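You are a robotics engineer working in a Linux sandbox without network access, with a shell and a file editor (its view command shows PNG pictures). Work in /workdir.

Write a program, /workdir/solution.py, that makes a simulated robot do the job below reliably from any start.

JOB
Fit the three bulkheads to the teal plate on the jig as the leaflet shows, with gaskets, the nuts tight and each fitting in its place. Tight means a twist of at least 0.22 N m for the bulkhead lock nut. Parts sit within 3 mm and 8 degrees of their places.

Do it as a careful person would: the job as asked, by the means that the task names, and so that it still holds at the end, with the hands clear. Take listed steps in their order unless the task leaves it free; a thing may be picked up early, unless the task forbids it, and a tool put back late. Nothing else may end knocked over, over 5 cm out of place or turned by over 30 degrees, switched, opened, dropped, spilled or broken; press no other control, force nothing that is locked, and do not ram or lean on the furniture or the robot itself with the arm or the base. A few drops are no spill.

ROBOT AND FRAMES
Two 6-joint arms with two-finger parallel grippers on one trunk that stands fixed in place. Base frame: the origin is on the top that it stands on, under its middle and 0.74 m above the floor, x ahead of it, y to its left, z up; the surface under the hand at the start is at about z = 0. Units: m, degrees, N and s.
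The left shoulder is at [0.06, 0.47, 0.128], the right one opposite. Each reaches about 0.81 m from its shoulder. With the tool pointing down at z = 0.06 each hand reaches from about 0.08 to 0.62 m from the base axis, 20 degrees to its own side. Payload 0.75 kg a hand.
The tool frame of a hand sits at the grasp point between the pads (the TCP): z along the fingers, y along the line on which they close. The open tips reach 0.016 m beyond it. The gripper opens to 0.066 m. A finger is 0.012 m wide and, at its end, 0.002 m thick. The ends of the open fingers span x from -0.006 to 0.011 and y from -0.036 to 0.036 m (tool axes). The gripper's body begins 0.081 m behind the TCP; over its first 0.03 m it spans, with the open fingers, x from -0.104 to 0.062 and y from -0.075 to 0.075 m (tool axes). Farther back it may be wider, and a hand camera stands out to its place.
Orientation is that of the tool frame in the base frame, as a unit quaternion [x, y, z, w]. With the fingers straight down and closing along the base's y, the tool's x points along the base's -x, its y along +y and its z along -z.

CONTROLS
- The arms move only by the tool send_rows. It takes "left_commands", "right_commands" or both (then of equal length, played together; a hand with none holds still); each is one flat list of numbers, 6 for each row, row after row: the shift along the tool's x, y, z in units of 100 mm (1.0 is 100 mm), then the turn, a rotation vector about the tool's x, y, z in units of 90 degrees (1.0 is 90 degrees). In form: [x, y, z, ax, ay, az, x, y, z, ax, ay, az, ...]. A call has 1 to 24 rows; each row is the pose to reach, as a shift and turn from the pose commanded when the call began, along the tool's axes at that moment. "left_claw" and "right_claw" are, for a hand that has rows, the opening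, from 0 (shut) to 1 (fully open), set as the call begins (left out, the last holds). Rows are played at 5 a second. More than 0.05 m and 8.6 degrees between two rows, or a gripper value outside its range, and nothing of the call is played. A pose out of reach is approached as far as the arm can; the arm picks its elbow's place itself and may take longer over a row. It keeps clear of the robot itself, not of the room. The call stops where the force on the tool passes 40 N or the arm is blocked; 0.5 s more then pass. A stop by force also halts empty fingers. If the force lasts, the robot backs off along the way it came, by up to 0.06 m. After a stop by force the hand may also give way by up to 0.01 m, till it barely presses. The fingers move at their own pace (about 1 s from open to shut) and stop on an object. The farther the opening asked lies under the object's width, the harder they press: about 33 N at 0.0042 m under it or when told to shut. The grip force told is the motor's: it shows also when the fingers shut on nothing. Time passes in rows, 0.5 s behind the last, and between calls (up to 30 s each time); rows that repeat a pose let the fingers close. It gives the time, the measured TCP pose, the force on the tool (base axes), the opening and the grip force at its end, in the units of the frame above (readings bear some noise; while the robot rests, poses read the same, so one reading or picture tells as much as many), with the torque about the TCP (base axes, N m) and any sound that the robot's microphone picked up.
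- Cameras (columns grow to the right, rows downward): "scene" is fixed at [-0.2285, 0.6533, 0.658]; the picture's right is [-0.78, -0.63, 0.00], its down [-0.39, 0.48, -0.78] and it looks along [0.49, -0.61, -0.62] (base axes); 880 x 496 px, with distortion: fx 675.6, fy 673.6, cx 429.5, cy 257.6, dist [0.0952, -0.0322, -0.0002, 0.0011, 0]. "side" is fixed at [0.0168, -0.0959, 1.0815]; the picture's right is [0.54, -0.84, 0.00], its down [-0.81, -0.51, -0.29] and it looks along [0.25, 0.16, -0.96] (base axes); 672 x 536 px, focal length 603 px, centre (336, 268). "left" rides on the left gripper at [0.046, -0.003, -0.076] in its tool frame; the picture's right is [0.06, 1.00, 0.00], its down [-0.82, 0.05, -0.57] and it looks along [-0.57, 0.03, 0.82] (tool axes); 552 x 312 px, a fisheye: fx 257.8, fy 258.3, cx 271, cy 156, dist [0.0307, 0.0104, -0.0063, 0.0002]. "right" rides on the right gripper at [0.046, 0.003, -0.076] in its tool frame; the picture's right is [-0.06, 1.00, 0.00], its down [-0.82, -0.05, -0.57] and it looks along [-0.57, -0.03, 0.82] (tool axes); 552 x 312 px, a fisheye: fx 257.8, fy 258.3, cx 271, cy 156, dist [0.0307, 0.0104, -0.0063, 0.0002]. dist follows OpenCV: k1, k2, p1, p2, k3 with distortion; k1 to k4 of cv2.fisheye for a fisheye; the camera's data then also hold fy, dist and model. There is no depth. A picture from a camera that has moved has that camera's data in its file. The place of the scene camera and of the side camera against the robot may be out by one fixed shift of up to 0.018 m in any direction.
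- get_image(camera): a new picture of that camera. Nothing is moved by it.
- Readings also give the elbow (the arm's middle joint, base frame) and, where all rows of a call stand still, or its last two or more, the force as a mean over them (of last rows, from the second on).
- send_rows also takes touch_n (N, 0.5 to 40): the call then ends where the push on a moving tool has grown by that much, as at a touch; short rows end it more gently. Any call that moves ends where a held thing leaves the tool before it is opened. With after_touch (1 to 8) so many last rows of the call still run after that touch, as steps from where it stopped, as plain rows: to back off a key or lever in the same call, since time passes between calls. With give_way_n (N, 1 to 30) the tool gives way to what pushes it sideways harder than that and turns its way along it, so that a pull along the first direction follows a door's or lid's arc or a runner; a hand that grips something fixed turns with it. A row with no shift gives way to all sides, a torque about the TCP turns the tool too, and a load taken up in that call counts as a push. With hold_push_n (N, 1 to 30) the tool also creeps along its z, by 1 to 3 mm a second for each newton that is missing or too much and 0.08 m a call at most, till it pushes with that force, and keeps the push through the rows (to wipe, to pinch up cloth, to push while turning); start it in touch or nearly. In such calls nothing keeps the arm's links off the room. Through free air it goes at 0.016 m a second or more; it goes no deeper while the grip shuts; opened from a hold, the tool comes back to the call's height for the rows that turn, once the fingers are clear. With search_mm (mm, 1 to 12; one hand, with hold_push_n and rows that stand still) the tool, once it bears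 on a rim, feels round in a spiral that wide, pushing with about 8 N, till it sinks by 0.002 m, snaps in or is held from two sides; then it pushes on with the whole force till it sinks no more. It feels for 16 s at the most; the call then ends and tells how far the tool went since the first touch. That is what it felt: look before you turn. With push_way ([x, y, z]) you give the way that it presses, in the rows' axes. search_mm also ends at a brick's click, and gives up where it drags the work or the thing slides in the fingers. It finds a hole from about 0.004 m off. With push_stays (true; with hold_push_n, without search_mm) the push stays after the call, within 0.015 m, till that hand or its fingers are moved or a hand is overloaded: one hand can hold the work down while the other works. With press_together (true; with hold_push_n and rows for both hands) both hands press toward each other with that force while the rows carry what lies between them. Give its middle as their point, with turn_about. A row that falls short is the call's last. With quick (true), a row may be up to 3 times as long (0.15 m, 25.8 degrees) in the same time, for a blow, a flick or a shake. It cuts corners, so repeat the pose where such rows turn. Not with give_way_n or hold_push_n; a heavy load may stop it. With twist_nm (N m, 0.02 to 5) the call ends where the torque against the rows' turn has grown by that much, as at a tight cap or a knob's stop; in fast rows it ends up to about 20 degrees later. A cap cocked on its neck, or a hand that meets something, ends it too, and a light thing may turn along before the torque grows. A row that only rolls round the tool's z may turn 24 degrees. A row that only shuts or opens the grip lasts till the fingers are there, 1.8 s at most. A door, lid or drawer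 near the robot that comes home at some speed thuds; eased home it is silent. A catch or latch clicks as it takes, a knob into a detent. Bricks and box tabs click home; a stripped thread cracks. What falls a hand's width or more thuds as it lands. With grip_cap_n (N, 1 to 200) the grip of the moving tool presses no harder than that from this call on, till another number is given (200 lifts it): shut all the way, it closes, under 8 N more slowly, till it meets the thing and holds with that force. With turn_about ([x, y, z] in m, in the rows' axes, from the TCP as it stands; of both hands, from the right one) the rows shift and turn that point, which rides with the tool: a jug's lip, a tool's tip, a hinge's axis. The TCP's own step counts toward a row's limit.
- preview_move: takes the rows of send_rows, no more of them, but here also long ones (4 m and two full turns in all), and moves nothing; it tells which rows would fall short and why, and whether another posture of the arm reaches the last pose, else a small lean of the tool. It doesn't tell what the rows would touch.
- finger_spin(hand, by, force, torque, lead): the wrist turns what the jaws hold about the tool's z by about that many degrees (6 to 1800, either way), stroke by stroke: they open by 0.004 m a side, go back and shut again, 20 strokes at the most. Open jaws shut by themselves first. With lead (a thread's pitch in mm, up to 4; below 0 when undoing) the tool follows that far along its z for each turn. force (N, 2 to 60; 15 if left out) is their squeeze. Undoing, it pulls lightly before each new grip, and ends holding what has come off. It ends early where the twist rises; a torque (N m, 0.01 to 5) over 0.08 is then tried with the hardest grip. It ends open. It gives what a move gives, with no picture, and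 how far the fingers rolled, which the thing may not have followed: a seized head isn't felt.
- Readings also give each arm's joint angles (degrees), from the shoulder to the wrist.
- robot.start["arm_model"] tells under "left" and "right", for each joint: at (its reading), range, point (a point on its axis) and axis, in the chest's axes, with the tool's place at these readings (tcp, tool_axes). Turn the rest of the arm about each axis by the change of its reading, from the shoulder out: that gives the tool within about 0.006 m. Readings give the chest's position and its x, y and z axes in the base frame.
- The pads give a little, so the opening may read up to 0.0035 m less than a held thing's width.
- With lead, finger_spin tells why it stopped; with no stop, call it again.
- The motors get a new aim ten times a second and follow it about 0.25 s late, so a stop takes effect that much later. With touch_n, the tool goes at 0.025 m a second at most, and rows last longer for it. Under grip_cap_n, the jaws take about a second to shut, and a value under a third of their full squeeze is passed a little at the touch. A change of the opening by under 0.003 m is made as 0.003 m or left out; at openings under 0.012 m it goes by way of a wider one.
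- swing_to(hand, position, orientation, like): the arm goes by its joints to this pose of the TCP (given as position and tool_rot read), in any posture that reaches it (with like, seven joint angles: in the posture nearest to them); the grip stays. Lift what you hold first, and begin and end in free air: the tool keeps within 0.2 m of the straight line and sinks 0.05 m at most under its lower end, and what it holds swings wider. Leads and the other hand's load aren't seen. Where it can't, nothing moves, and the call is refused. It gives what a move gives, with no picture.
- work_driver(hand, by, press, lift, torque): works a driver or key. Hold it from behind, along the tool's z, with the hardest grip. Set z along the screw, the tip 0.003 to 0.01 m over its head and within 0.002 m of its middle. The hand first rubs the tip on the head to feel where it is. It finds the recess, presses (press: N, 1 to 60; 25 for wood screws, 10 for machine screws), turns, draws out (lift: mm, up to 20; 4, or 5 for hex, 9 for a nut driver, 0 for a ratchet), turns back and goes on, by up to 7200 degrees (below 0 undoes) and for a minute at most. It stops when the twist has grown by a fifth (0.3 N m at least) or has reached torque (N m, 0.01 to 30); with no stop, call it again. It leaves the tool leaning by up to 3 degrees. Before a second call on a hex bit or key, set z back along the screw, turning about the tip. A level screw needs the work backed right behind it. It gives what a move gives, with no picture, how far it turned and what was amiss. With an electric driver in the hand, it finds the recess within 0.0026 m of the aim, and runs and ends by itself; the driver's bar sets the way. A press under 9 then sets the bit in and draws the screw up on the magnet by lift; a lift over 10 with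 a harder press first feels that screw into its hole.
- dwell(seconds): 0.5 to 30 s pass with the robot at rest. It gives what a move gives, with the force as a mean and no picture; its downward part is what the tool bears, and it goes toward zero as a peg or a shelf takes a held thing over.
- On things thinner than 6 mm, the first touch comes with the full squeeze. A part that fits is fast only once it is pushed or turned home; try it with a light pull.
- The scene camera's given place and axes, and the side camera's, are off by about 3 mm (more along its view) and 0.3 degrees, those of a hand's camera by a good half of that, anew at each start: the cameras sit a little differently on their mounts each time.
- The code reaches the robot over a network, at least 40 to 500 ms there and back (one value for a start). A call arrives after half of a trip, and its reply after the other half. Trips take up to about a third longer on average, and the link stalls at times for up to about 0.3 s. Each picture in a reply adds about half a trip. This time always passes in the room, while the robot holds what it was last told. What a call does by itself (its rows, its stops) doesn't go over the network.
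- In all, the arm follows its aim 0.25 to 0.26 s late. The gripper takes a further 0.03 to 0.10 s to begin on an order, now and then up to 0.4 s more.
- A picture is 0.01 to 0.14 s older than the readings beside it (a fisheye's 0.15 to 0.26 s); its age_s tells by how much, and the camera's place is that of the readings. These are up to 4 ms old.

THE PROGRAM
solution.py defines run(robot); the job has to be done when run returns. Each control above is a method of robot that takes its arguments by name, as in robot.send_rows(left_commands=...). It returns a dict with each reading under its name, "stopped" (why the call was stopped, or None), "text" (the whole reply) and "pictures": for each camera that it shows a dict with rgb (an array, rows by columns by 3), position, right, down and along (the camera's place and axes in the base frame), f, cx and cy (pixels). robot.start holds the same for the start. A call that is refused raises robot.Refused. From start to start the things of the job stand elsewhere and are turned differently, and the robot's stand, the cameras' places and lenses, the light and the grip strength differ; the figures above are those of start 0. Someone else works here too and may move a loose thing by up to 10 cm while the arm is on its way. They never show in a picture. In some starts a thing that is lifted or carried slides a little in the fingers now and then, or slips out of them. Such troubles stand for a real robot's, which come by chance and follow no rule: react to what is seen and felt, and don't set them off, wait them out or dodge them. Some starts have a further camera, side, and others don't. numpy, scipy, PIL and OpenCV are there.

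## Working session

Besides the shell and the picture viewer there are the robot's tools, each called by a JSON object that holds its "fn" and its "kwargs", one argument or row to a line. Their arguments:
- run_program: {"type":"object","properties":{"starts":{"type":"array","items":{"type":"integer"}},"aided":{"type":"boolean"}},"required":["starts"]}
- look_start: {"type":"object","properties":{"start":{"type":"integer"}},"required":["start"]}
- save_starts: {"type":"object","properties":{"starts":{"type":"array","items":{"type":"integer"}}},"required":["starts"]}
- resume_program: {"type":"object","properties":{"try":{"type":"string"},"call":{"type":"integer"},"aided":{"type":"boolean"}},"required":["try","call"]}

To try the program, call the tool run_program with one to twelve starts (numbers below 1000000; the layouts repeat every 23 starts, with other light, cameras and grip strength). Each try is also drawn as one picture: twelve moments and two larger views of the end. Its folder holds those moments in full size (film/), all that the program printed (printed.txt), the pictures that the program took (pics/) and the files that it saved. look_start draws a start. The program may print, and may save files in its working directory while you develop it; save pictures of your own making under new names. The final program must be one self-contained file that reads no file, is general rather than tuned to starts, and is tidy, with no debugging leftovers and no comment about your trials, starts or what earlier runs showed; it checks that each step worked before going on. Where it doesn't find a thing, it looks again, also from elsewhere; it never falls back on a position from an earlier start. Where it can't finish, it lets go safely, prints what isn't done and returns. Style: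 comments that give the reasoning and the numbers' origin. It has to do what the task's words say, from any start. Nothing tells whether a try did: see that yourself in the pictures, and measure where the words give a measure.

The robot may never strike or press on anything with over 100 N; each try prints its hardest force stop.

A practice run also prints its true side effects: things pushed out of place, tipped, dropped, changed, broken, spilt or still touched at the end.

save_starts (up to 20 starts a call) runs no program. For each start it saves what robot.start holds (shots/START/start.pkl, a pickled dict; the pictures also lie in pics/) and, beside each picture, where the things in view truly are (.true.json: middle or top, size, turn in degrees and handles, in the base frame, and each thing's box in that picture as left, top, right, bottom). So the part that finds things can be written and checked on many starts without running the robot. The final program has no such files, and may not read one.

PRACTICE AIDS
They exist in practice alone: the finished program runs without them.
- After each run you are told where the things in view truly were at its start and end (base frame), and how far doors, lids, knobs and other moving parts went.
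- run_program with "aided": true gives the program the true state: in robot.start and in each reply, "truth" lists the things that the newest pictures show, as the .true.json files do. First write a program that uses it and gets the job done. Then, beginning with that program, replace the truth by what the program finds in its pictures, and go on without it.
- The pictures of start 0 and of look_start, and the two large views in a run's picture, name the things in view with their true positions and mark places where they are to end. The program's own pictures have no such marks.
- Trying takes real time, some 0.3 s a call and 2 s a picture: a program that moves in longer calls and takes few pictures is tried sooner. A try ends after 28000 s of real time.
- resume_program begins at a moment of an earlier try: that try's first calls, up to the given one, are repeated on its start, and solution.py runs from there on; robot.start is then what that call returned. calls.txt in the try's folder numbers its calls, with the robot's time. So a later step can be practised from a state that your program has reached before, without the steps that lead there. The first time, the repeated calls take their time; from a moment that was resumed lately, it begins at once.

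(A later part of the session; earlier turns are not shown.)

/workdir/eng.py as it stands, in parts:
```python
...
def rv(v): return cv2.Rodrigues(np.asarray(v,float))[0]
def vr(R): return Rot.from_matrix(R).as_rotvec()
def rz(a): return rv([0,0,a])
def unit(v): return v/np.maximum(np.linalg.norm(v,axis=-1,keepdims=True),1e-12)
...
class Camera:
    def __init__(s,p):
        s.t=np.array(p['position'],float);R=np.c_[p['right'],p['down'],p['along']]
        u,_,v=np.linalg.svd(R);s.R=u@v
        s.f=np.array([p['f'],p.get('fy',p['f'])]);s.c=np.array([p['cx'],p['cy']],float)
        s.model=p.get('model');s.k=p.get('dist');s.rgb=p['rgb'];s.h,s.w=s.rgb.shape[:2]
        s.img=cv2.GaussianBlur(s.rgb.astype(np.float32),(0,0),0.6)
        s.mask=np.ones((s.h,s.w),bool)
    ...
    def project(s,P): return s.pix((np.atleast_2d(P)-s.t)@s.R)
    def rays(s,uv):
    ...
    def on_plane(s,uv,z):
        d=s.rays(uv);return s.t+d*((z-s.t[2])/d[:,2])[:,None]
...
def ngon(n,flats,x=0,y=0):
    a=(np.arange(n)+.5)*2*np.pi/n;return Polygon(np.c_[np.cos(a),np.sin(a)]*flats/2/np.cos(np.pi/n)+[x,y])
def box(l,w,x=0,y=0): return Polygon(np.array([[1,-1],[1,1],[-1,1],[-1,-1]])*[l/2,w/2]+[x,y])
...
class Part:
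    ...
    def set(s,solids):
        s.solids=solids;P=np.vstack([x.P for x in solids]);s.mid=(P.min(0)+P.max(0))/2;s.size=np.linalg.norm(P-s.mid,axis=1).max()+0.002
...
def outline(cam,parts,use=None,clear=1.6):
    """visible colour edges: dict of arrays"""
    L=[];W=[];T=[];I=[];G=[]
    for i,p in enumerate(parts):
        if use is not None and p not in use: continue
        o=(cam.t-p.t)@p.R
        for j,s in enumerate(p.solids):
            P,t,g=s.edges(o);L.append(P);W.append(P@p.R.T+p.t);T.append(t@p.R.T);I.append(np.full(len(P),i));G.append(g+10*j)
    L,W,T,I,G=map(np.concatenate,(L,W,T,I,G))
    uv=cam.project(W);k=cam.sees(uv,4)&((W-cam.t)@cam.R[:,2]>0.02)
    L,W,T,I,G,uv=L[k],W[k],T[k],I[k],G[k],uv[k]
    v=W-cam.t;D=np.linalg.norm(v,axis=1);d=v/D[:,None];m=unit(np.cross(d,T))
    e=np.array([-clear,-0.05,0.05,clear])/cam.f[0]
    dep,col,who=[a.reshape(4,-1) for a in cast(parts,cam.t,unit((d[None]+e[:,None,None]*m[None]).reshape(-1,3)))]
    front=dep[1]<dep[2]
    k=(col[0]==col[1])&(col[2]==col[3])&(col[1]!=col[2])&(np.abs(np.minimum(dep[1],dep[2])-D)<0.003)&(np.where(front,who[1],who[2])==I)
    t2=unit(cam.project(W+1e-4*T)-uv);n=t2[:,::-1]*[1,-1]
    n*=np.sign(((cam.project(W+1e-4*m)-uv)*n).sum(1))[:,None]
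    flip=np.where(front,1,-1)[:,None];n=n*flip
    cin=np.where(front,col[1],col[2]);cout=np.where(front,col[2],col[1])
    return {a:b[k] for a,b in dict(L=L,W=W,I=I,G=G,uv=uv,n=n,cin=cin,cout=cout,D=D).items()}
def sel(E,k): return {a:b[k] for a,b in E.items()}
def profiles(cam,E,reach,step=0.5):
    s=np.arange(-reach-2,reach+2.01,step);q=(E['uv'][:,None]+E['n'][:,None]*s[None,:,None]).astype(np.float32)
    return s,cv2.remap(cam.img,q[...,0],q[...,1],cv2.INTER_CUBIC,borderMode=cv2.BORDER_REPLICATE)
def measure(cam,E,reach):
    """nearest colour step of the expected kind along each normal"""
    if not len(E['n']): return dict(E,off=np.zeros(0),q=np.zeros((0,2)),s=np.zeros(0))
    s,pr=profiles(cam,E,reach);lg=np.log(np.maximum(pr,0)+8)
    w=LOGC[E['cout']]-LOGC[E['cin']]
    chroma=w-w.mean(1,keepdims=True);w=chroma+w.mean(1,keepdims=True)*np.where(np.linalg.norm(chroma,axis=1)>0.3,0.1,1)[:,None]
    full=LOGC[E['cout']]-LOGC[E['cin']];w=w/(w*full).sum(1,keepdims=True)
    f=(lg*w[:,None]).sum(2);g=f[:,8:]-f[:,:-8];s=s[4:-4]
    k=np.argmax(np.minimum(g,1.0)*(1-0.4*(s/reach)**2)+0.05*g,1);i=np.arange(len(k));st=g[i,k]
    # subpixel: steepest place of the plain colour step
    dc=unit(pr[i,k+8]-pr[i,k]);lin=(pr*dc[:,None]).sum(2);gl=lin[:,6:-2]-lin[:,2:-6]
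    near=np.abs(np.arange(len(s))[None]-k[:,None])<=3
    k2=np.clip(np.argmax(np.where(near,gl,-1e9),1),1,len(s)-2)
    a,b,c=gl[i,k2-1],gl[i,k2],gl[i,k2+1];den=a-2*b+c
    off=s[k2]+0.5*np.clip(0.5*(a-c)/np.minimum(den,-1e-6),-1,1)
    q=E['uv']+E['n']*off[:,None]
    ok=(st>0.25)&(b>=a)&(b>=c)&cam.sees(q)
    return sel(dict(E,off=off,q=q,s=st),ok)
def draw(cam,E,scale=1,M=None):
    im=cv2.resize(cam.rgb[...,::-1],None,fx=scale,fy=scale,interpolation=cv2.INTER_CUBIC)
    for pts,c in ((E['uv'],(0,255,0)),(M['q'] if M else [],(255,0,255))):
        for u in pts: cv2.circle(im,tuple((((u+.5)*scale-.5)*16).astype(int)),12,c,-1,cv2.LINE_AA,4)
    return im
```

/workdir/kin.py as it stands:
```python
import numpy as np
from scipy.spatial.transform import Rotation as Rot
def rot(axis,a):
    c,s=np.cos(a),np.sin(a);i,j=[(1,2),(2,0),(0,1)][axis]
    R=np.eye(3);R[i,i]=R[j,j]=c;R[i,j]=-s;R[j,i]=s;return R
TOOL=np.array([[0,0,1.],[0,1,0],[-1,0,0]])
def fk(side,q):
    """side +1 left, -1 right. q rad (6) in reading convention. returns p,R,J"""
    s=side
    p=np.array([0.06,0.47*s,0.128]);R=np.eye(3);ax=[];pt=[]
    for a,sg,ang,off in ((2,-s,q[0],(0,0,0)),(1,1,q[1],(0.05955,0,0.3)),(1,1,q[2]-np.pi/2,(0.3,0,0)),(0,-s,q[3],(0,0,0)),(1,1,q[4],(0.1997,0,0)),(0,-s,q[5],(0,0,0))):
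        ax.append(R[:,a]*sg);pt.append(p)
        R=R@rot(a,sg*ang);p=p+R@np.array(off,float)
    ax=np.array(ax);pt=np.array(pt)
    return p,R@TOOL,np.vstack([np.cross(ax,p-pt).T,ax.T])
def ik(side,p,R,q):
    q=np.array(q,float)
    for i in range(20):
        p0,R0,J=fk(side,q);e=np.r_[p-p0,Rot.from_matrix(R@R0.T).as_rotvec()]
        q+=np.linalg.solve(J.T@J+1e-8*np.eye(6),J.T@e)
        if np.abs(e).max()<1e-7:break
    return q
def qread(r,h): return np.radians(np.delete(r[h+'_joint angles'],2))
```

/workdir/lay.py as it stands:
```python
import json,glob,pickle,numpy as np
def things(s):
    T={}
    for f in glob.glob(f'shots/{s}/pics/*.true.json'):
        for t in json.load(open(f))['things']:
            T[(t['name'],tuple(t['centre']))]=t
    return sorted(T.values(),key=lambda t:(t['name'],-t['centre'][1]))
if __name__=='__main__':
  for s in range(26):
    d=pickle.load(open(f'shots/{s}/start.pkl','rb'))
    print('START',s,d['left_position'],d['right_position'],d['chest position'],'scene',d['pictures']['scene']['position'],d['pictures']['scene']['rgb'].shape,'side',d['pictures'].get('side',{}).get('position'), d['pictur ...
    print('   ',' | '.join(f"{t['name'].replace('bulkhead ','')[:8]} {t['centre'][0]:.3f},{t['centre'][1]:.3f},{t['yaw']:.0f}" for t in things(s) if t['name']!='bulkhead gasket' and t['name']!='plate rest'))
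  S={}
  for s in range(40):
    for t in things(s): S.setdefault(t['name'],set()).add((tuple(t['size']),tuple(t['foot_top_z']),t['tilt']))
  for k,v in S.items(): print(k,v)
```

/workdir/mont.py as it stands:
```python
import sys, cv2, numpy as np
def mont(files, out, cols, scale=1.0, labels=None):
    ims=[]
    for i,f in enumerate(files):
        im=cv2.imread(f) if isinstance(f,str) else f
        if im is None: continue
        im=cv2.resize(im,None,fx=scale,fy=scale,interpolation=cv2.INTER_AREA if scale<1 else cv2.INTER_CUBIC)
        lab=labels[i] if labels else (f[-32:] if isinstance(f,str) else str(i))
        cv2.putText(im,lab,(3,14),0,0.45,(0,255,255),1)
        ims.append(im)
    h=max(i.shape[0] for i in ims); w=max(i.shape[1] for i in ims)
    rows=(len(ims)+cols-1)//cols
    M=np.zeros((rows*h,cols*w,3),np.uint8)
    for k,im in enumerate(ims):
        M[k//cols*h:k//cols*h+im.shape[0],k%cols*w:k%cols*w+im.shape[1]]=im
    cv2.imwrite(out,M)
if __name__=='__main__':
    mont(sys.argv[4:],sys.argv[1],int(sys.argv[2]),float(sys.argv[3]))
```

View /workdir/v/a.png

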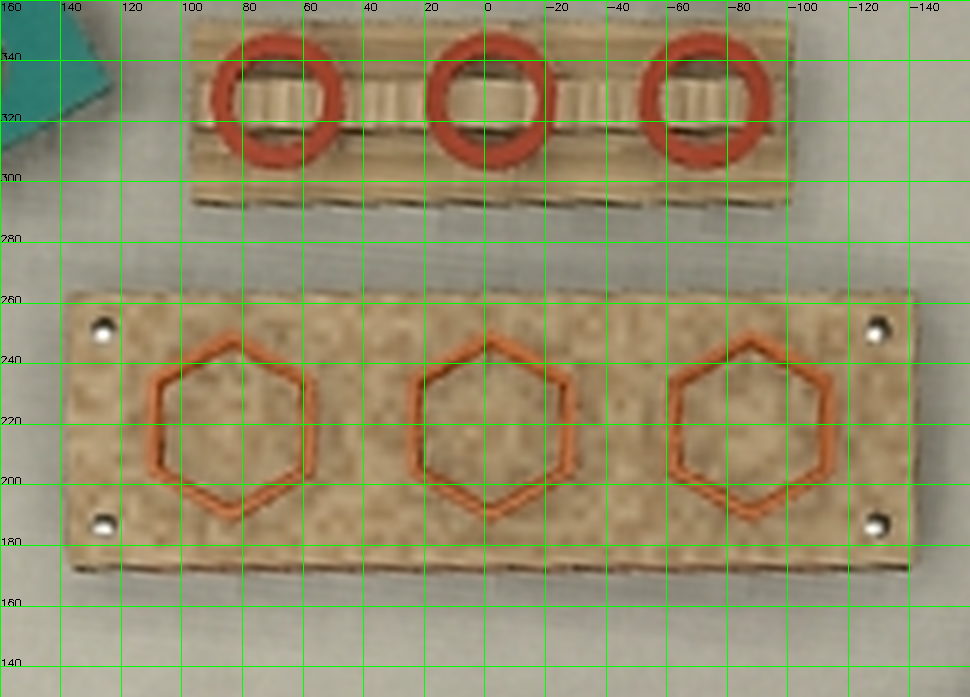

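```bash
cd /workdir; python3 - <<'E'
import re
s=open('eng.py').read()
s=s.replace("L=[];W=[];T=[];I=[];G=[]","L=[];W=[];T=[];I=[];G=[]").replace("dict(L=L,W=W,I=I,G=G,uv=uv,n=n,cin=cin,cout=cout,D=D)","dict(L=L,W=W,T=T,I=I,G=G,uv=uv,n=n,cin=cin,cout=cout,D=D)")
s+='''
def grad(cam,W,n):
    uv=cam.project(W);return uv,np.stack([((cam.project(W+e*1e-5)-uv)*n).sum(1)*1e5 for e in np.eye(3)],1)
def shift_search(cam,E,reach):
    """common picture shift that puts most outline points on colour steps"""
    lg=np.log(cam.img+8);w=LOGC[E['cout']]-LOGC[E['cin']];full=w.copy()
    chroma=w-w.mean(1,keepdims=True);w=chroma+w.mean(1,keepdims=True)*np.where(np.linalg.norm(chroma,axis=1)>0.3,0.1,1)[:,None];w=w/(w*full).sum(1,keepdims=True)
    g=np.arange(-reach,reach+1,1.5);S=np.stack(np.meshgrid(g,g),-1).reshape(-1,2)
    k=np.arange(len(w))[::max(1,len(w)//250)]
    def at(o):
        q=(E['uv'][k,None]+E['n'][k,None]*o+S[None]).astype(np.float32)
        return (cv2.remap(lg,q[...,0],q[...,1],cv2.INTER_LINEAR,borderMode=cv2.BORDER_REPLICATE)*w[k,None]).sum(2)
    sc=np.clip(at(1.7)-at(-1.7),-0.2,0.6).mean(0);i=np.argmax(sc);return S[i],sc[i]
'''
open('eng.py','w').write(s)
E
cat > geo.py <<'E'
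from eng import *
D=dict(jl=.28,jw=.086,jh=.016,ho=.053,hi=.046,hh=.021,pitch=.085,go=.044,gi=.030,ph=.030,bf=.044,bh=.006,bo=.028,bi=.021,no=.046,nh=.003,nb=.040,ni=.028)
def model(kind,D=D):
    S=Solid;C=Circle
    if kind=='jig': return [S('wood',0,D['jh'],box(D['jl'],D['jw']),step=.006)]+[S('orange',D['jh'],D['hh'],ngon(6,D['ho'],x*D['pitch']),ngon(6,D['hi'],x*D['pitch'])) for x in(-1,0,1)]
    if kind=='gasket': return [S('red',0,.004,C(D['go']),C(D['gi']))]
    if kind=='plate': return [S('teal',0,.008,box(.25,.058),*[C(D['ph'],x*D['pitch']) for x in(-1,0,1)],step=.005)]
    if kind=='bulkhead': return [S('black',0,D['bh'],ngon(6,D['bf']),C(D['bi'])),S('black',D['bh'],.032,C(D['bo']),C(D['bi']))]
    if kind=='nut': return [S('black',0,D['nh'],C(D['no']),C(D['ni'])),S('black',D['nh'],.015,C(D['nb']),C(D['ni']))]
    if kind=='gboard': return [S('wood',0,.008,box(.2,.06),step=.006),S('wood',.008,.017,box(.19,.016),step=.006)]
    if kind=='fboard': return [S('wood',0,.008,box(.2,.06),step=.006)]
    if kind=='rest': return [S('wood',0,.02,box(.22,.04),step=.006)]
    if kind=='pipe': return [S('blue',0,.075,C(.020)),S('blue',.075,.095,C(.029))]
    if kind=='barb': return [S('grey',0,.03,C(.020)),S('grey',.03,.042,C(.030)),S('grey',.042,.073,C(.017))]
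    if kind=='valve': return [S('white',0,.03,C(.020)),S('white',.03,.088,C(.032))]
NAMES={'bulkhead plate':'plate','small bulkhead':'bulkhead','bulkhead gasket':'gasket','drain valve':'valve','overflow pipe':'pipe','return barb':'barb','bulkhead lock nut':'nut','gasket board':'gboard','fitting board':'fboard','plate rest':'rest'}
def true_parts(T):
    out=[]
    for t in T:
        k=NAMES.get(t['name'])
        if k: out.append(Part(k,model(k),[t['centre'][0],t['centre'][1],t['foot_top_z'][0]],rz(np.radians(t['yaw']))))
    return out
E
cat > ba.py <<'E'
import pickle,sys,numpy as np,cv2
from geo import *
from lay import things
from mont import mont
import scipy.linalg as sl
np.set_printoptions(precision=2,suppress=True,linewidth=170)
def load(run):
    L=pickle.load(open(run+'/log.pkl','rb'));cams=[];last=None
    for tag,h,c,r in L:
        if tag=='pic':
            cam=Camera(r['pictures'][h]);cam.name=h;cam.read=last;cam.t0=cam.t.copy();cam.R0=cam.R.copy();cams.append(cam)
        else: last=r
    for h in('left','right'):
        cs=[c for c in cams if c.name==h]
        mx=np.percentile([c.img.mean(2) for c in cs],90,axis=0)
        m=cv2.erode((mx>0.55*np.median(mx[:90])).astype(np.uint8),np.ones((11,11),np.uint8))>0
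        for c in cs:c.mask=m
    return cams
def find_jig(cam,gb):
    best=(-1,)
    for dx in np.arange(-.16,-.05,.015):
      for dy in np.arange(-.06,.061,.03):
        for a in np.radians(np.arange(-102,-77,3)):
            p=Part('jig',model('jig'),[gb[0]+dx,gb[1]+dy,0],rz(a));E=outline(cam,[p]);E=sel(E,E['G']>=10)
            if len(E['n'])<60: continue
            s,sc=shift_search(cam,E,9)
            if sc>best[0]:
                p.t=cam.on_plane(cam.project(p.t)+s,0)[0];best=(sc,p)
    return best[1]
def rows(cam,M,parts):
    W=np.zeros_like(M['L'])
    for i in np.unique(M['I']): k=M['I']==i;W[k]=M['L'][k]@parts[i].R.T+parts[i].t
    uv,g=grad(cam,W,M['n']);r=((uv-M['q'])*M['n']).sum(1)
    return r,g,W
def fit_cam(cam,parts,use,reaches=(8,5,3,2)):
    E=outline(cam,parts,use)
    if len(E['n'])<20: return
    s,sc=shift_search(cam,E,30)
    c=np.median(E['uv'],0);a,b=cam.rays([c,c+s]);cam.R=rv(np.cross(b,a))@cam.R
    for reach in reaches:
        M=measure(cam,outline(cam,parts,use),reach)
        for it in range(3):
            r,g,W=rows(cam,M,parts);J=-np.c_[g,np.cross(W-cam.t,g)];w=1/(1+(r/(reach/3))**2)
            Pr=np.diag([1/.01**2]*3+[1/.06**2]*3);x=np.r_[cam.t-cam.t0,vr(cam.R@cam.R0.T)]
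            d=-np.linalg.solve(J.T@(J*w[:,None])+Pr,J.T@(w*r)+Pr@x);cam.t=cam.t+d[:3];cam.R=rv(d[3:])@cam.R
# geometry derivative spec: name -> list of (kind, solid idx, group, mode)
GEO=dict(ho=[('jig',(1,2,3),(0,1,4),'r')],hi=[('jig',(1,2,3),(2,3),'r')],jh=[('jig',(1,2,3),(0,2),'z'),('jig',(0,),(1,),'z')],hh=[('jig',(1,2,3),(1,3),'z')],
 pitch=[('jig',(1,2,3),(0,1,2,3,4),'p'),('plate',(0,),(2,3),'p')],jl=[('jig',(0,),(0,1),'x')],jw=[('jig',(0,),(0,1),'y')],go=[('gasket',(0,),(0,1,4),'r')],gi=[('gasket',(0,),(2,3),'r')],ph=[('plate',(0,),(2,3),'r')],
 bf=[('bulkhead',(0,),(0,1,4),'r')],bh=[('bulkhead',(0,),(1,),'z')],bo=[('bulkhead',(1,),(0,1,4),'r')],no=[('nut',(0,),(0,1,4),'r')],nh=[('nut',(0,),(1,),'z')],nb=[('nut',(1,),(0,1,4),'r')],ni=[('nut',(0,1),(2,3),'r')])
def geo_cols(M,g,parts,names):
    J=np.zeros((len(g),len(names)))
    for i in np.unique(M['I']):
        p=parts[i];k=np.nonzero(M['I']==i)[0];gl=g[k]@p.R;T=M['T'][k]@p.R;L=M['L'][k];G=M['G'][k]
        N=np.c_[T[:,1],-T[:,0],0*T[:,0]];up=G%10==4;N[up]=unit(L[up]*[1,1,0])
        for j,n in enumerate(names):
            for kind,so,gr,mode in GEO[n]:
                if kind!=p.kind: continue
                m=np.isin(G//10,so)&np.isin(G%10,gr)
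                v={'r':N/2,'z':np.array([[0,0,1.]]),'p':np.round(L*[1,0,0]/D['pitch']),'x':N*[.5,0,0],'y':N*[0,.5,0]}[mode]
                J[k[m],j]+=((gl*v).sum(1))[m]
    return J
def bundle(cams,parts,use,names,reach,its=3):
    Ms=[measure(c,outline(c,parts,use),reach) for c in cams]
    nP=len(parts);n=6*len(cams)+3*nP+len(names);o=6*len(cams)
    for it in range(its):
        H=np.zeros((n,n));b=np.zeros(n);res=[]
        for ci,(c,M) in enumerate(zip(cams,Ms)):
            r,g,W=rows(c,M,parts);J=np.zeros((len(r),6+3*nP+len(names)));J[:,:6]=-np.c_[g,np.cross(W-c.t,g)]
            for i in np.unique(M['I']): k=M['I']==i;J[k,6+3*i:8+3*i]=g[k,:2];J[k,8+3*i]=np.cross(W[k]-parts[i].t,g[k])[:,2]
            if it==its-1: J[:,6+3*nP:]=geo_cols(M,g,parts,names)
            w=1/(1+(r/(reach/4))**2)/0.5**2;ix=np.r_[6*ci:6*ci+6,o:n]
            H[np.ix_(ix,ix)]+=J.T@(J*w[:,None]);b[ix]+=J.T@(w*r);res.append(r);c.res=r;c.M=M
            Pr=np.array([1/.02**2]*3+[1/.1**2]*3);k=np.arange(6*ci,6*ci+6);H[k,k]+=Pr;b[k]+=Pr*np.r_[c.t-c.t0,vr(c.R@c.R0.T)]
        for i,p in enumerate(parts):
            Pr=np.array([1/.0001**2]*2+[1/.005**2]) if p.kind!='jig' else np.array([1,1,1.]);k=o+3*i+np.arange(3);H[k,k]+=Pr;b[k]+=Pr*np.r_[(p.t-p.t0)[:2],vr(p.R@p.R0.T)[2]]
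        k=np.arange(o+3*nP,n);H[k,k]+=1/.002**2
        d=-np.linalg.solve(H,b)
        for ci,c in enumerate(cams): c.t=c.t+d[6*ci:6*ci+3];c.R=rv(d[6*ci+3:6*ci+6])@c.R
        for i,p in enumerate(parts): p.t[:2]+=d[o+3*i:o+3*i+2];p.R=rz(d[o+3*i+2])@p.R
    C=np.linalg.inv(H)
    for ci,c in enumerate(cams): c.cov=C[6*ci:6*ci+6,6*ci:6*ci+6]
    for j,nm in enumerate(names): D[nm]+=d[o+3*nP+j]
    for p in parts: p.set(model(p.kind))
    res=np.concatenate(res);print(len(res),'mad',np.median(np.abs(res)).round(3),{k:round(D[k]*1e3,2) for k in names})
if __name__=='__main__':
    run=sys.argv[1];s=int(run.split('start')[1]);cams=load(run)
    T={ (t['name'],tuple(np.round(t['centre'],2))):t for t in things(s%23)+(things(s%23+23) if s%23+23<40 else [])}
    parts=true_parts(T.values())
    gb=[p for p in parts if p.kind=='gboard'][0].t
    parts.append(find_jig(cams[1] if cams[1].R[2,2]<-0.8 else cams[0],gb))
    for p in parts:p.t0=p.t.copy();p.R0=p.R.copy()
    use=[p for p in parts if p.kind in('gasket','plate','bulkhead','nut')]
    hand=[c for c in cams if c.name in('left','right')]
    for c in cams[:2]: fit_cam(c,parts,use)
    c=cams[1] if cams[1].R[2,2]<-0.8 else cams[0];parts[-1]=find_jig(c,gb);p=parts[-1];p.t0=p.t.copy();p.R0=p.R.copy();use.append(p);print('jig',p.t*1e3,np.degrees(vr(p.R)))
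    for c in hand: fit_cam(c,parts,use)
    for reach in (4,3,2,2,2): bundle(hand,parts,use,list(GEO),reach)
    print('jig',p.t*1e3,np.degrees(vr(p.R)))
    mont([draw(c,outline(c,parts,use),1) for c in hand[::5]],'v/a.png',4,0.9)
    pickle.dump((hand,parts),open(run+'/ba.pkl','wb'))
E
time python3 ba.py runs/005_start0
```

```text
jig [209.27  49.89   0.  ] [  0.   0. -90.]
39537 mad 0.404 {'ho': np.float64(53.88), 'hi': np.float64(45.2), 'jh': np.float64(17.69), 'hh': np.float64(21.48), 'pitch': np.float64(85.03), 'jl': np.float64(278.6), 'jw': np.float64(87.7), 'go': np.float64(43.79), 'gi': np.float64(29.82), 'ph': np.float64(30.48), 'bf': np.float64(43.34), 'bh': np.float64(8.05), 'bo': np.float64(27.19), 'no': np.float64(45.28), 'nh': np.float64(4.09), 'nb': np.float64(39.92), 'ni': np.float64(30.17)}
39115 mad 0.267 {'ho': np.float64(54.19), 'hi': np.float64(45.04), 'jh': np.float64(18.08), 'hh': np.float64(21.98), 'pitch': np.float64(85.04), 'jl': np.float64(278.19), 'jw': np.float64(88.12), 'go': np.float64(43.76), 'gi': np.float64(29.9), 'ph': np.float64(30.48), 'bf': np.float64(43.29), 'bh': np.float64(8.25), 'bo': np.float64(26.89), 'no': np.float64(45.28), 'nh': np.float64(4.02), 'nb': np.float64(39.84), 'ni': np.float64(30.52)}
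38003 mad 0.209 {'ho': np.float64(54.24), 'hi': np.float64(45.15), 'jh': np.float64(18.11), 'hh': np.float64(22.74), 'pitch': np.float64(85.04), 'jl': np.float64(278.21), 'jw': np.float64(88.25), 'go': np.float64(43.73), 'gi': np.float64(30.07), 'ph': np.float64(30.44), 'bf': np.float64(43.35), 'bh': np.float64(8.19), 'bo': np.float64(26.72), 'no': np.float64(45.32), 'nh': np.float64(3.97), 'nb': np.float64(39.8), 'ni': np.float64(30.59)}
37754 mad 0.195 {'ho': np.float64(54.22), 'hi': np.float64(45.27), 'jh': np.float64(18.05), 'hh': np.float64(23.24), 'pitch': np.float64(85.04), 'jl': np.float64(278.3), 'jw': np.float64(88.34), 'go': np.float64(43.72), 'gi': np.float64(30.14), 'ph': np.float64(30.42), 'bf': np.float64(43.38), 'bh': np.float64(8.15), 'bo': np.float64(26.61), 'no': np.float64(45.34), 'nh': np.float64(3.92), 'nb': np.float64(39.77), 'ni': np.float64(30.61)}
37668 mad 0.186 {'ho': np.float64(54.19), 'hi': np.float64(45.33), 'jh': np.float64(18.0), 'hh': np.float64(23.5), 'pitch': np.float64(85.05), 'jl': np.float64(278.37), 'jw': np.float64(88.39), 'go': np.float64(43.72), 'gi': np.float64(30.18), 'ph': np.float64(30.42), 'bf': np.float64(43.39), 'bh': np.float64(8.13), 'bo': np.float64(26.54), 'no': np.float64(45.35), 'nh': np.float64(3.9), 'nb': np.float64(39.75), 'ni': np.float64(30.61)}
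jig [208.05  50.29   0.  ] [  0.     0.   -89.98]
real	0m21.812s
user	0m23.397s
sys	0m0.916s
```

View /workdir/v/a.png

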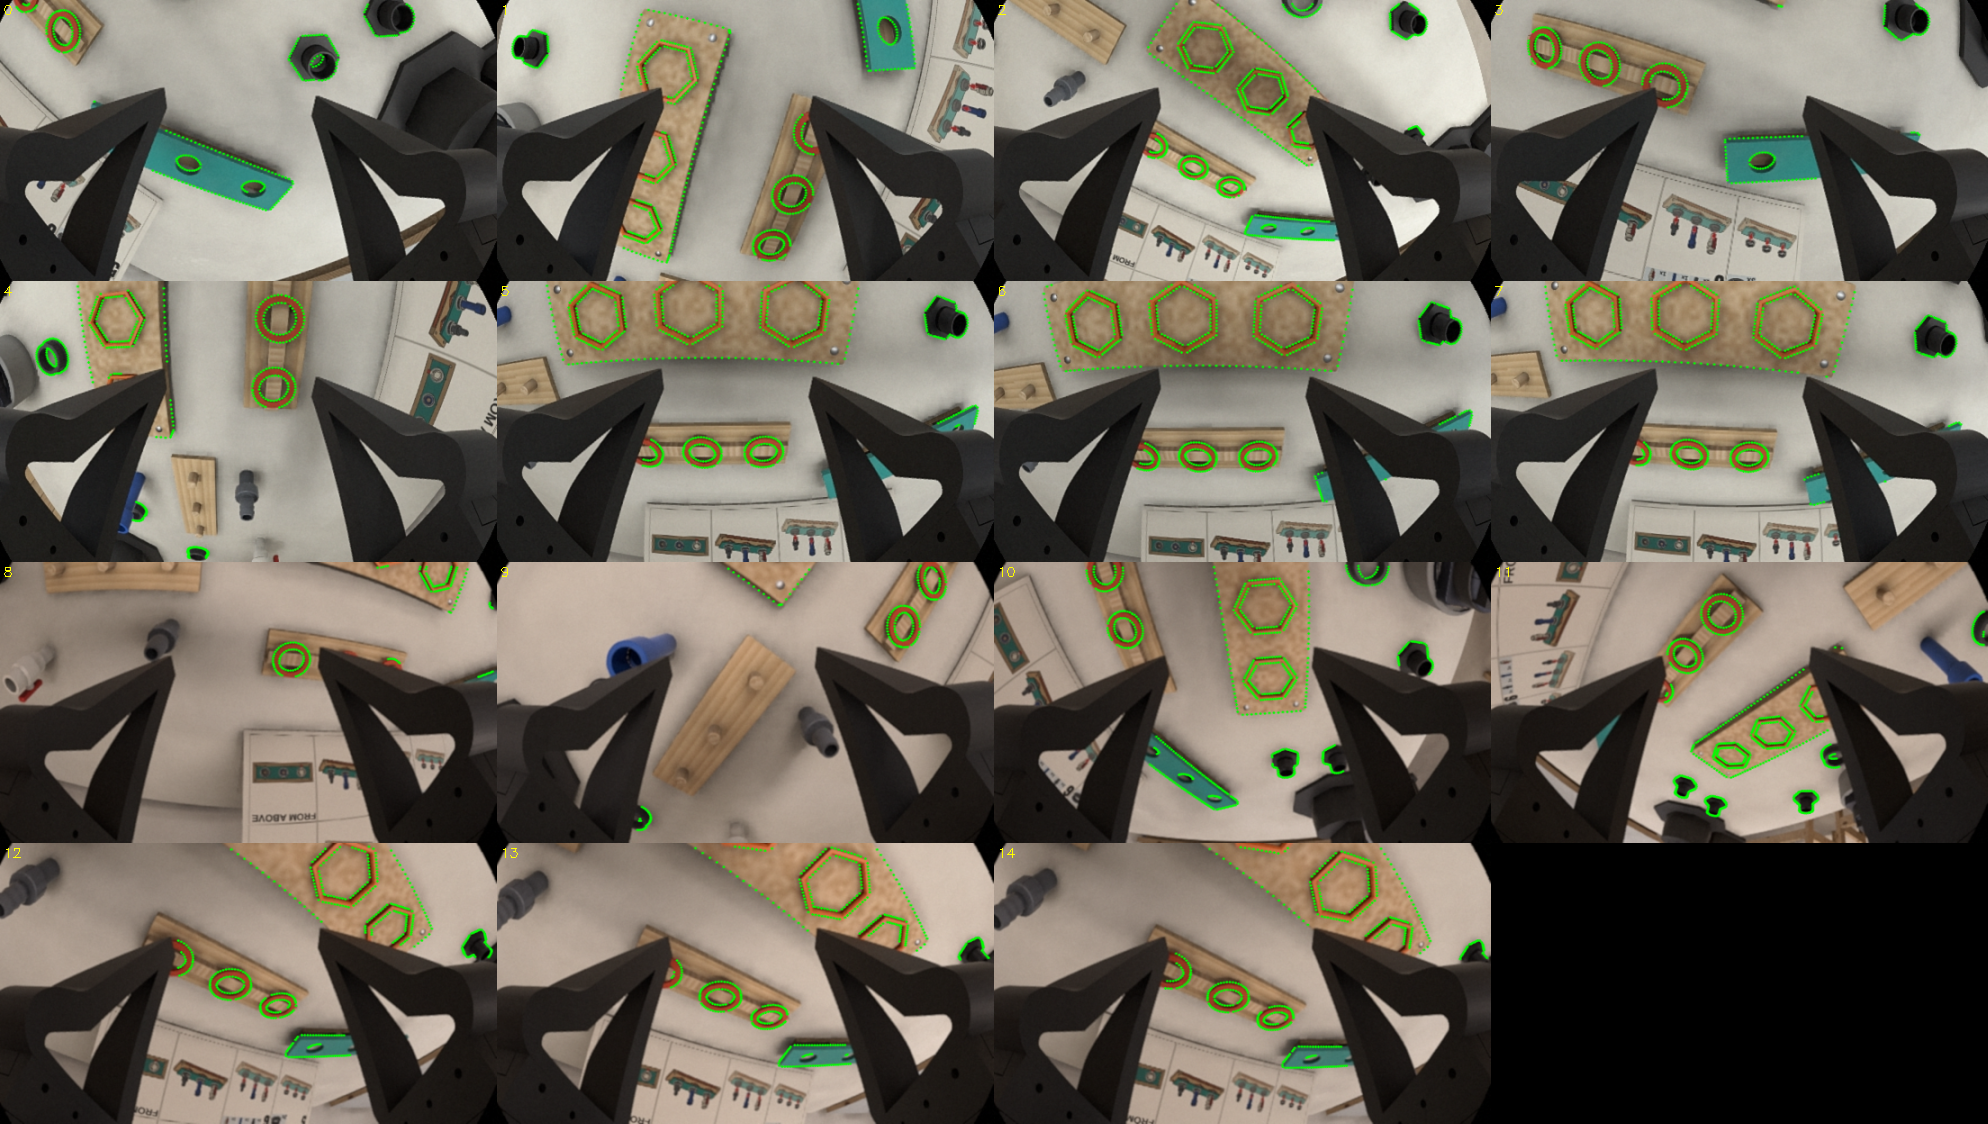

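```bash
cd /workdir; python3 - <<'E'
import pickle,numpy as np
from kin import *
np.set_printoptions(precision=1,suppress=True,linewidth=170)
for run in (0,3,5):
  L=pickle.load(open(f'runs/005_start{run}/log.pkl','rb'));last=0
  for i,(tag,h,c,r) in enumerate(L):
    if tag in('move',):
        e=Rot.from_matrix(c[1].T@Rot.from_quat(r[h+'_tool_rot']).as_matrix()).as_rotvec(degrees=True)
        ex=[l for l in r['text'].split('\n') if not l.startswith(('t:','left_','right_','chest')) and 'allow' not in l]
        if abs(np.linalg.norm(e)-last)>3 or ex: print(run,i,h,c[0]*1e3,(np.array(r[h+'_position'])-c[0])*1e3,e,r[h+'_joint angles'],ex)
        last=np.linalg.norm(e)
E
python3 - <<'E'
s=open('/workdir/eng.py').read()
s=s.replace("s.img=cv2.GaussianBlur(s.rgb.astype(np.float32),(0,0),0.6)","s.lin=cv2.GaussianBlur((s.rgb.astype(np.float32)/255)**2.2,(0,0),0.6);s.img=255*s.lin**(1/2.2)")
s=s.replace("cv2.remap(cam.img,q[...,0],q[...,1],cv2.INTER_CUBIC","cv2.remap(cam.lin,q[...,0],q[...,1],cv2.INTER_CUBIC").replace("lg=np.log(np.maximum(pr,0)+8)","lg=np.log(255*np.maximum(pr,0)**(1/2.2)+8)")
open('/workdir/eng.py','w').write(s)
s=open('/workdir/geo.py').read()
s=s.replace("D=dict(jl=.28,jw=.086,jh=.016,ho=.053,hi=.046,hh=.021,pitch=.085,go=.044,gi=.030,ph=.030,bf=.044,bh=.006,bo=.028,bi=.021,no=.046,nh=.003,nb=.040,ni=.028)","D=dict(jl=.278,jw=.088,jh=.018,ho=.054,hi=.0455,hh=.024,pitch=.085,go=.044,gi=.030,ph=.030,bf=.044,bh=.008,bo=.027,bi=.021,no=.046,nh=.004,nb=.040,ni=.030)")
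open('/workdir/geo.py','w').write(s)
E
sed -i 's/round(D\[k\]\*1e3,2)/round(float(D[k])*1e3,2)/' ba.py
for s in 0 3 5; do python3 ba.py runs/005_start$s | tail -2; done
```

```text
0 138 right [193.9  52.5 158.5] [ 1.1 -5.2  2.3] [ 1.3 -2.4 -7.5] [70.1, 55.7, 0.0, 14.0, 16.3, 118.4, 61.3] ['right hand out of reach, approached as far as the arm can: row 10 (row 10: the arm is stretched; short by 0.006 m and 8.0 degrees)']
0 174 right [246.8  28.9 194.4] [-7.9  1.  -8.3] [  5.9  -8.6 -41.8] [68.4, 50.8, 0.0, 17.0, 5.7, 117.0, 25.3] ['right hand out of reach, approached as far as the arm can: row 6 (row 6: the arm is stretched; short by 0.003 m and 4.0 degrees)']
5 174 right [246.8  25.9 194.4] [-10.8   2.2  -9.7] [  5.3  -6.9 -34.5] [68.1, 52.1, 0.0, 15.0, 7.3, 119.1, 33.2] ['right hand out of reach, approached as far as the arm can: row 6 (row 6: the arm is stretched; short by 0.003 m and 4.0 degrees)']
35831 mad 0.206 {'ho': 53.73, 'hi': 46.12, 'jh': 17.4, 'hh': 24.4, 'pitch': 85.02, 'jl': 279.43, 'jw': 88.67, 'go': 44.1, 'gi': 30.04, 'ph': 30.91, 'bf': 43.9, 'bh': 8.6, 'bo': 27.65, 'no': 45.88, 'nh': 4.12, 'nb': 40.46, 'ni': 30.31}
jig [208.02  50.28   0.  ] [  0.     0.   -89.97]
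42131 mad 0.21 {'ho': 53.7, 'hi': 46.33, 'jh': 17.08, 'hh': 24.48, 'pitch': 85.01, 'jl': 279.41, 'jw': 88.9, 'go': 44.1, 'gi': 30.19, 'ph': 30.74, 'bf': 43.86, 'bh': 8.56, 'bo': 27.29, 'no': 45.83, 'nh': 4.25, 'nb': 39.89, 'ni': 30.95}
jig [207.76   0.06   0.  ] [  0.     0.   -89.98]
41670 mad 0.205 {'ho': 54.05, 'hi': 46.17, 'jh': 17.49, 'hh': 24.39, 'pitch': 85.1, 'jl': 279.75, 'jw': 88.72, 'go': 44.19, 'gi': 30.22, 'ph': 30.91, 'bf': 44.12, 'bh': 8.56, 'bo': 27.54, 'no': 46.01, 'nh': 3.68, 'nb': 39.73, 'ni': 30.48}
jig [207.63  50.1    0.  ] [  0.     0.   -89.99]
```

```bash
cd /workdir; cat > an1.py <<'E'
import pickle,numpy as np,sys
from kin import *
from eng import *
np.set_printoptions(precision=2,suppress=True,linewidth=190)
hand,parts=pickle.load(open(f'runs/005_start{sys.argv[1]}/ba.pkl','rb'))
for h,s in(('left',1),('right',-1))[:int(sys.argv[2])]:
  prev=None
  for c in hand:
    if c.name!=h: continue
    r=c.read;p=np.array(r[h+'_position']);R=Rot.from_quat(r[h+'_tool_rot']).as_matrix();q=ik(s,p,R,qread(r,h))
    dR=c.R@c.R0.T;pt=c.t+dR@(p-c.t0);e=np.r_[pt-p,vr(dR)];J=fk(s,q)[2]
    dq=np.degrees(np.linalg.solve(J,e))
    print(h[0],np.degrees(q).round(0),'e',(e[:3]*1e3).round(1),np.degrees(e[3:]),'dq',dq,'mv',np.sign(np.degrees(q-prev).round(0)).astype(int) if prev is not None else '','sd',(np.sqrt(np.trace(c.cov[:3,:3]))*1e3).round(1))
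    prev=q
E
python3 an1.py 3 1
```

```text
l [ 56.  -6. 113.   0.  73. 108.] e [-0.3 -0.2 -3.3] [-0.04  0.1   2.63] dq [ 0.01  0.19  0.46  0.1  -0.62  2.61] mv  sd 0.9
l [ 62.  -2. 104.  -0.  78.  51.] e [ 0.5 -1.6 -3.2] [-0.2   0.04  2.56] dq [-0.02  0.34  0.23  0.11 -0.71  2.53] mv [ 1  1 -1  0  1 -1] sd 0.3
l [60. 19. 76.  2. 84. 85.] e [ 0.6 -0.  -3.2] [-0.14  0.3   2.48] dq [-0.21  0.08  0.49  0.33 -0.63  2.21] mv [-1  1 -1  1  1  1] sd 0.4
l [ 68.   1. 103.  -0.  76.  46.] e [ 0.1 -2.7 -3.7] [-0.04 -0.21  2.69] dq [ 0.24  0.57  0.03 -0.16 -0.7   2.96] mv [ 1 -1  1 -1 -1 -1] sd 0.4
l [52. 13. 82.  0. 84. -4.] e [ 0.1 -2.7 -3. ] [-0.36 -0.01  2.6 ] dq [ 0.12  0.28  0.17  0.21 -0.75  2.7 ] mv [-1  1 -1  0  1 -1] sd 0.3
l [52. 32. 59. 11. 97. 52.] e [ 1.  -0.7 -3.8] [0.27 0.42 2.38] dq [-0.25  0.32  0.26  0.48 -0.52  2.08] mv [ 0  1 -1  1  1  1] sd 0.6
l [ 54.  -1. 109.   0.  72.  39.] e [ 0.8 -1.9 -3.1] [-0.16 -0.08  2.59] dq [ 0.06  0.43  0.1   0.05 -0.71  2.63] mv [ 1 -1  1 -1 -1 -1] sd 0.3
l [76.  3. 92. -0. 85. 71.] e [ 0.4 -1.  -3.2] [-0.16  0.21  2.51] dq [-0.14  0.19  0.38  0.23 -0.66  2.36] mv [ 1  1 -1  0  1  1] sd 0.3
l [60. 22. 69. -1. 88. 80.] e [ 0.6  0.1 -3.3] [-0.27  0.28  2.48] dq [-0.22  0.04  0.56  0.36 -0.64  2.28] mv [-1  1 -1 -1  1  1] sd 0.5
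l [ 56.  14.  80.  -0.  87. -13.] e [-0.6 -2.9 -2.5] [-0.29 -0.    2.58] dq [ 0.19  0.28  0.07  0.2  -0.59  2.76] mv [-1 -1  1  1 -1 -1] sd 0.5
l [ 59.  26.  67.  -0.  87. -39.] e [-1.5 -3.2 -2.9] [-0.36  0.01  2.56] dq [ 0.27  0.25  0.15  0.19 -0.7   2.82] mv [ 1  1 -1  0  0 -1] sd 0.3
l [ 55.  12.  90.  -2.  89. -10.] e [-0.  -2.3 -3.8] [-0.28 -0.27  2.53] dq [-0.02  0.32  0.25  0.42 -0.85  2.5 ] mv [-1 -1  1 -1  1  1] sd 0.4
l [ 48.   1. 105.   0.  75.  25.] e [ 0.2 -2.1 -2.3] [-0.13 -0.19  2.66] dq [ 0.22  0.28  0.11 -0.02 -0.62  2.88] mv [-1 -1  1  1 -1  1] sd 0.3
l [67. 12. 92. -0. 75. 75.] e [ 0.4 -0.9 -3.2] [-0.19  0.15  2.56] dq [-0.1   0.26  0.25  0.19 -0.62  2.42] mv [ 1  1 -1  0  1  1] sd 0.3
l [52. 12. 84. -2. 98. -9.] e [ 0.9 -1.6 -4.6] [-0.33 -0.19  2.42] dq [-0.26  0.24  0.49  0.58 -1.03  2.2 ] mv [-1  0 -1 -1  1 -1] sd 0.5
l [ 69.  -3. 111.  -0.  72. 100.] e [ 0.1  0.2 -2.5] [-0.2   0.28  2.55] dq [-0.23  0.08  0.41  0.36 -0.57  2.21] mv [ 1 -1  1  1 -1  1] sd 0.4
l [72. 27. 59. -0. 94.  1.] e [-0.6 -2.9 -3.6] [-0.36  0.08  2.5 ] dq [ 0.1   0.33  0.15  0.19 -0.77  2.62] mv [ 1  1 -1  0  1 -1] sd 0.4
l [ 81.  38.  45.  -1. 107.  -2.] e [-1.6 -2.1 -5.5] [-0.37 -0.45  2.4 ] dq [ 0.18 -0.05  1.09  0.12 -1.43  2.66] mv [ 1  1 -1 -1  1 -1] sd 0.6
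l [66.  4. 95. -0. 82. 35.] e [ 0.7 -2.1 -2.9] [-0.28  0.16  2.54] dq [-0.13  0.37  0.08  0.3  -0.64  2.37] mv [-1 -1  1  1 -1  1] sd 0.5
l [57.  4. 99. -0. 78. 44.] e [ 0.9 -1.9 -3.1] [-0.25  0.02  2.57] dq [-0.04  0.38  0.12  0.15 -0.69  2.5 ] mv [-1  0  1  0 -1  1] sd 0.3
l [ 69.   3.  97.  -1.  86. -10.] e [-0.9 -3.4 -3.7] [-0.25 -0.11  2.55] dq [ 0.19  0.49  0.08  0.25 -0.8   2.73] mv [ 1 -1 -1 -1  1 -1] sd 0.3
l [66.  6. 93. -0. 81. 60.] e [ 0.3 -1.2 -3.3] [-0.18  0.07  2.56] dq [-0.05  0.25  0.32  0.14 -0.69  2.49] mv [-1  1 -1  1 -1  1] sd 0.3
l [69. 17. 85. -0. 78. 68.] e [ 0.2  2.3 -1.2] [-0.15  0.07  2.45] dq [-0.19 -0.41  0.85  0.13 -0.55  2.23] mv [ 1  1 -1  0 -1  1] sd 0.2
l [68. 17. 84. -0. 78. 68.] e [-0.  -1.  -3.2] [-0.19  0.12  2.49] dq [-0.03  0.22  0.31  0.18 -0.65  2.43] mv [ 0  1 -1  0  0  0] sd 0.2
l [68. 18. 83. -0. 79. 68.] e [ 0.3 -1.  -3.6] [-0.19  0.13  2.55] dq [-0.07  0.26  0.3   0.19 -0.67  2.45] mv [-1  0 -1  0  0 -1] sd 0.2
l [68. 18. 83. -0. 79. 68.] e [ 0.9 -0.8 -3.3] [-0.21  0.15  2.55] dq [-0.17  0.26  0.25  0.22 -0.63  2.35] mv [0 0 0 0 0 0] sd 0.2
l [69. 18. 84. -0. 79. 69.] e [ 0.7 -1.3 -2.8] [-0.22  0.12  2.58] dq [-0.11  0.29  0.11  0.2  -0.55  2.43] mv [1 0 0 0 0 1] sd 0.2
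l [69. 18. 85. -0. 78. 69.] e [ 0.4 -1.1 -3.3] [-0.19  0.06  2.56] dq [-0.07  0.28  0.23  0.18 -0.64  2.45] mv [0 0 1 0 0 0] sd 0.2
l [68. 17. 87. -0. 78. 68.] e [ 0.5 -1.2 -3.2] [-0.16  0.04  2.59] dq [-0.07  0.3   0.18  0.16 -0.6   2.48] mv [ 0 -1  1  0 -1  0] sd 0.2
l [68. 17. 86. -0. 78. 69.] e [ 0.2 -0.8 -3.4] [-0.17  0.09  2.56] dq [-0.07  0.24  0.31  0.19 -0.66  2.45] mv [0 0 0 0 0 0] sd 0.2
l [69. 17. 85. -0. 78. 69.] e [ 0.5 -0.6 -3.9] [-0.15  0.13  2.58] dq [-0.11  0.25  0.38  0.18 -0.71  2.44] mv [ 0  0 -1  0  0  0] sd 0.2
l [69. 17. 84. -0. 79. 69.] e [ 0.4 -0.6 -4.1] [-0.18  0.14  2.55] dq [-0.11  0.23  0.46  0.2  -0.79  2.41] mv [ 0  0 -1  0  1  0] sd 0.2
l [69. 17. 83. -0. 80. 69.] e [ 0.4 -0.9 -3.7] [-0.21  0.11  2.54] dq [-0.1   0.23  0.37  0.2  -0.74  2.41] mv [ 0  0 -1  0  1  0] sd 0.2
l [69. 17. 83. -0. 80. 69.] e [ 0.4 -0.7 -3.3] [-0.12  0.2   2.55] dq [-0.11  0.24  0.28  0.21 -0.56  2.41] mv [ 0  0  0  0 -1  0] sd 0.2
l [69. 17. 84. -0. 79. 69.] e [ 0.4 -1.3 -2.9] [-0.2   0.14  2.55] dq [-0.07  0.28  0.14  0.19 -0.54  2.45] mv [ 0  0  1  0 -1  0] sd 0.2
l [69. 17. 85. -0. 78. 72.] e [ 0.6 -0.9 -3.2] [-0.2   0.17  2.5 ] dq [-0.11  0.25  0.25  0.21 -0.62  2.35] mv [ 0  0  1  0 -1  1] sd 0.2
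l [69. 17. 85. -0. 78. 69.] e [ 0.4 -0.8 -3.4] [-0.22  0.13  2.89] dq [-0.09  0.21  0.36  0.18 -0.71  2.77] mv [ 0  0  0  0  0 -1] sd 0.2
```

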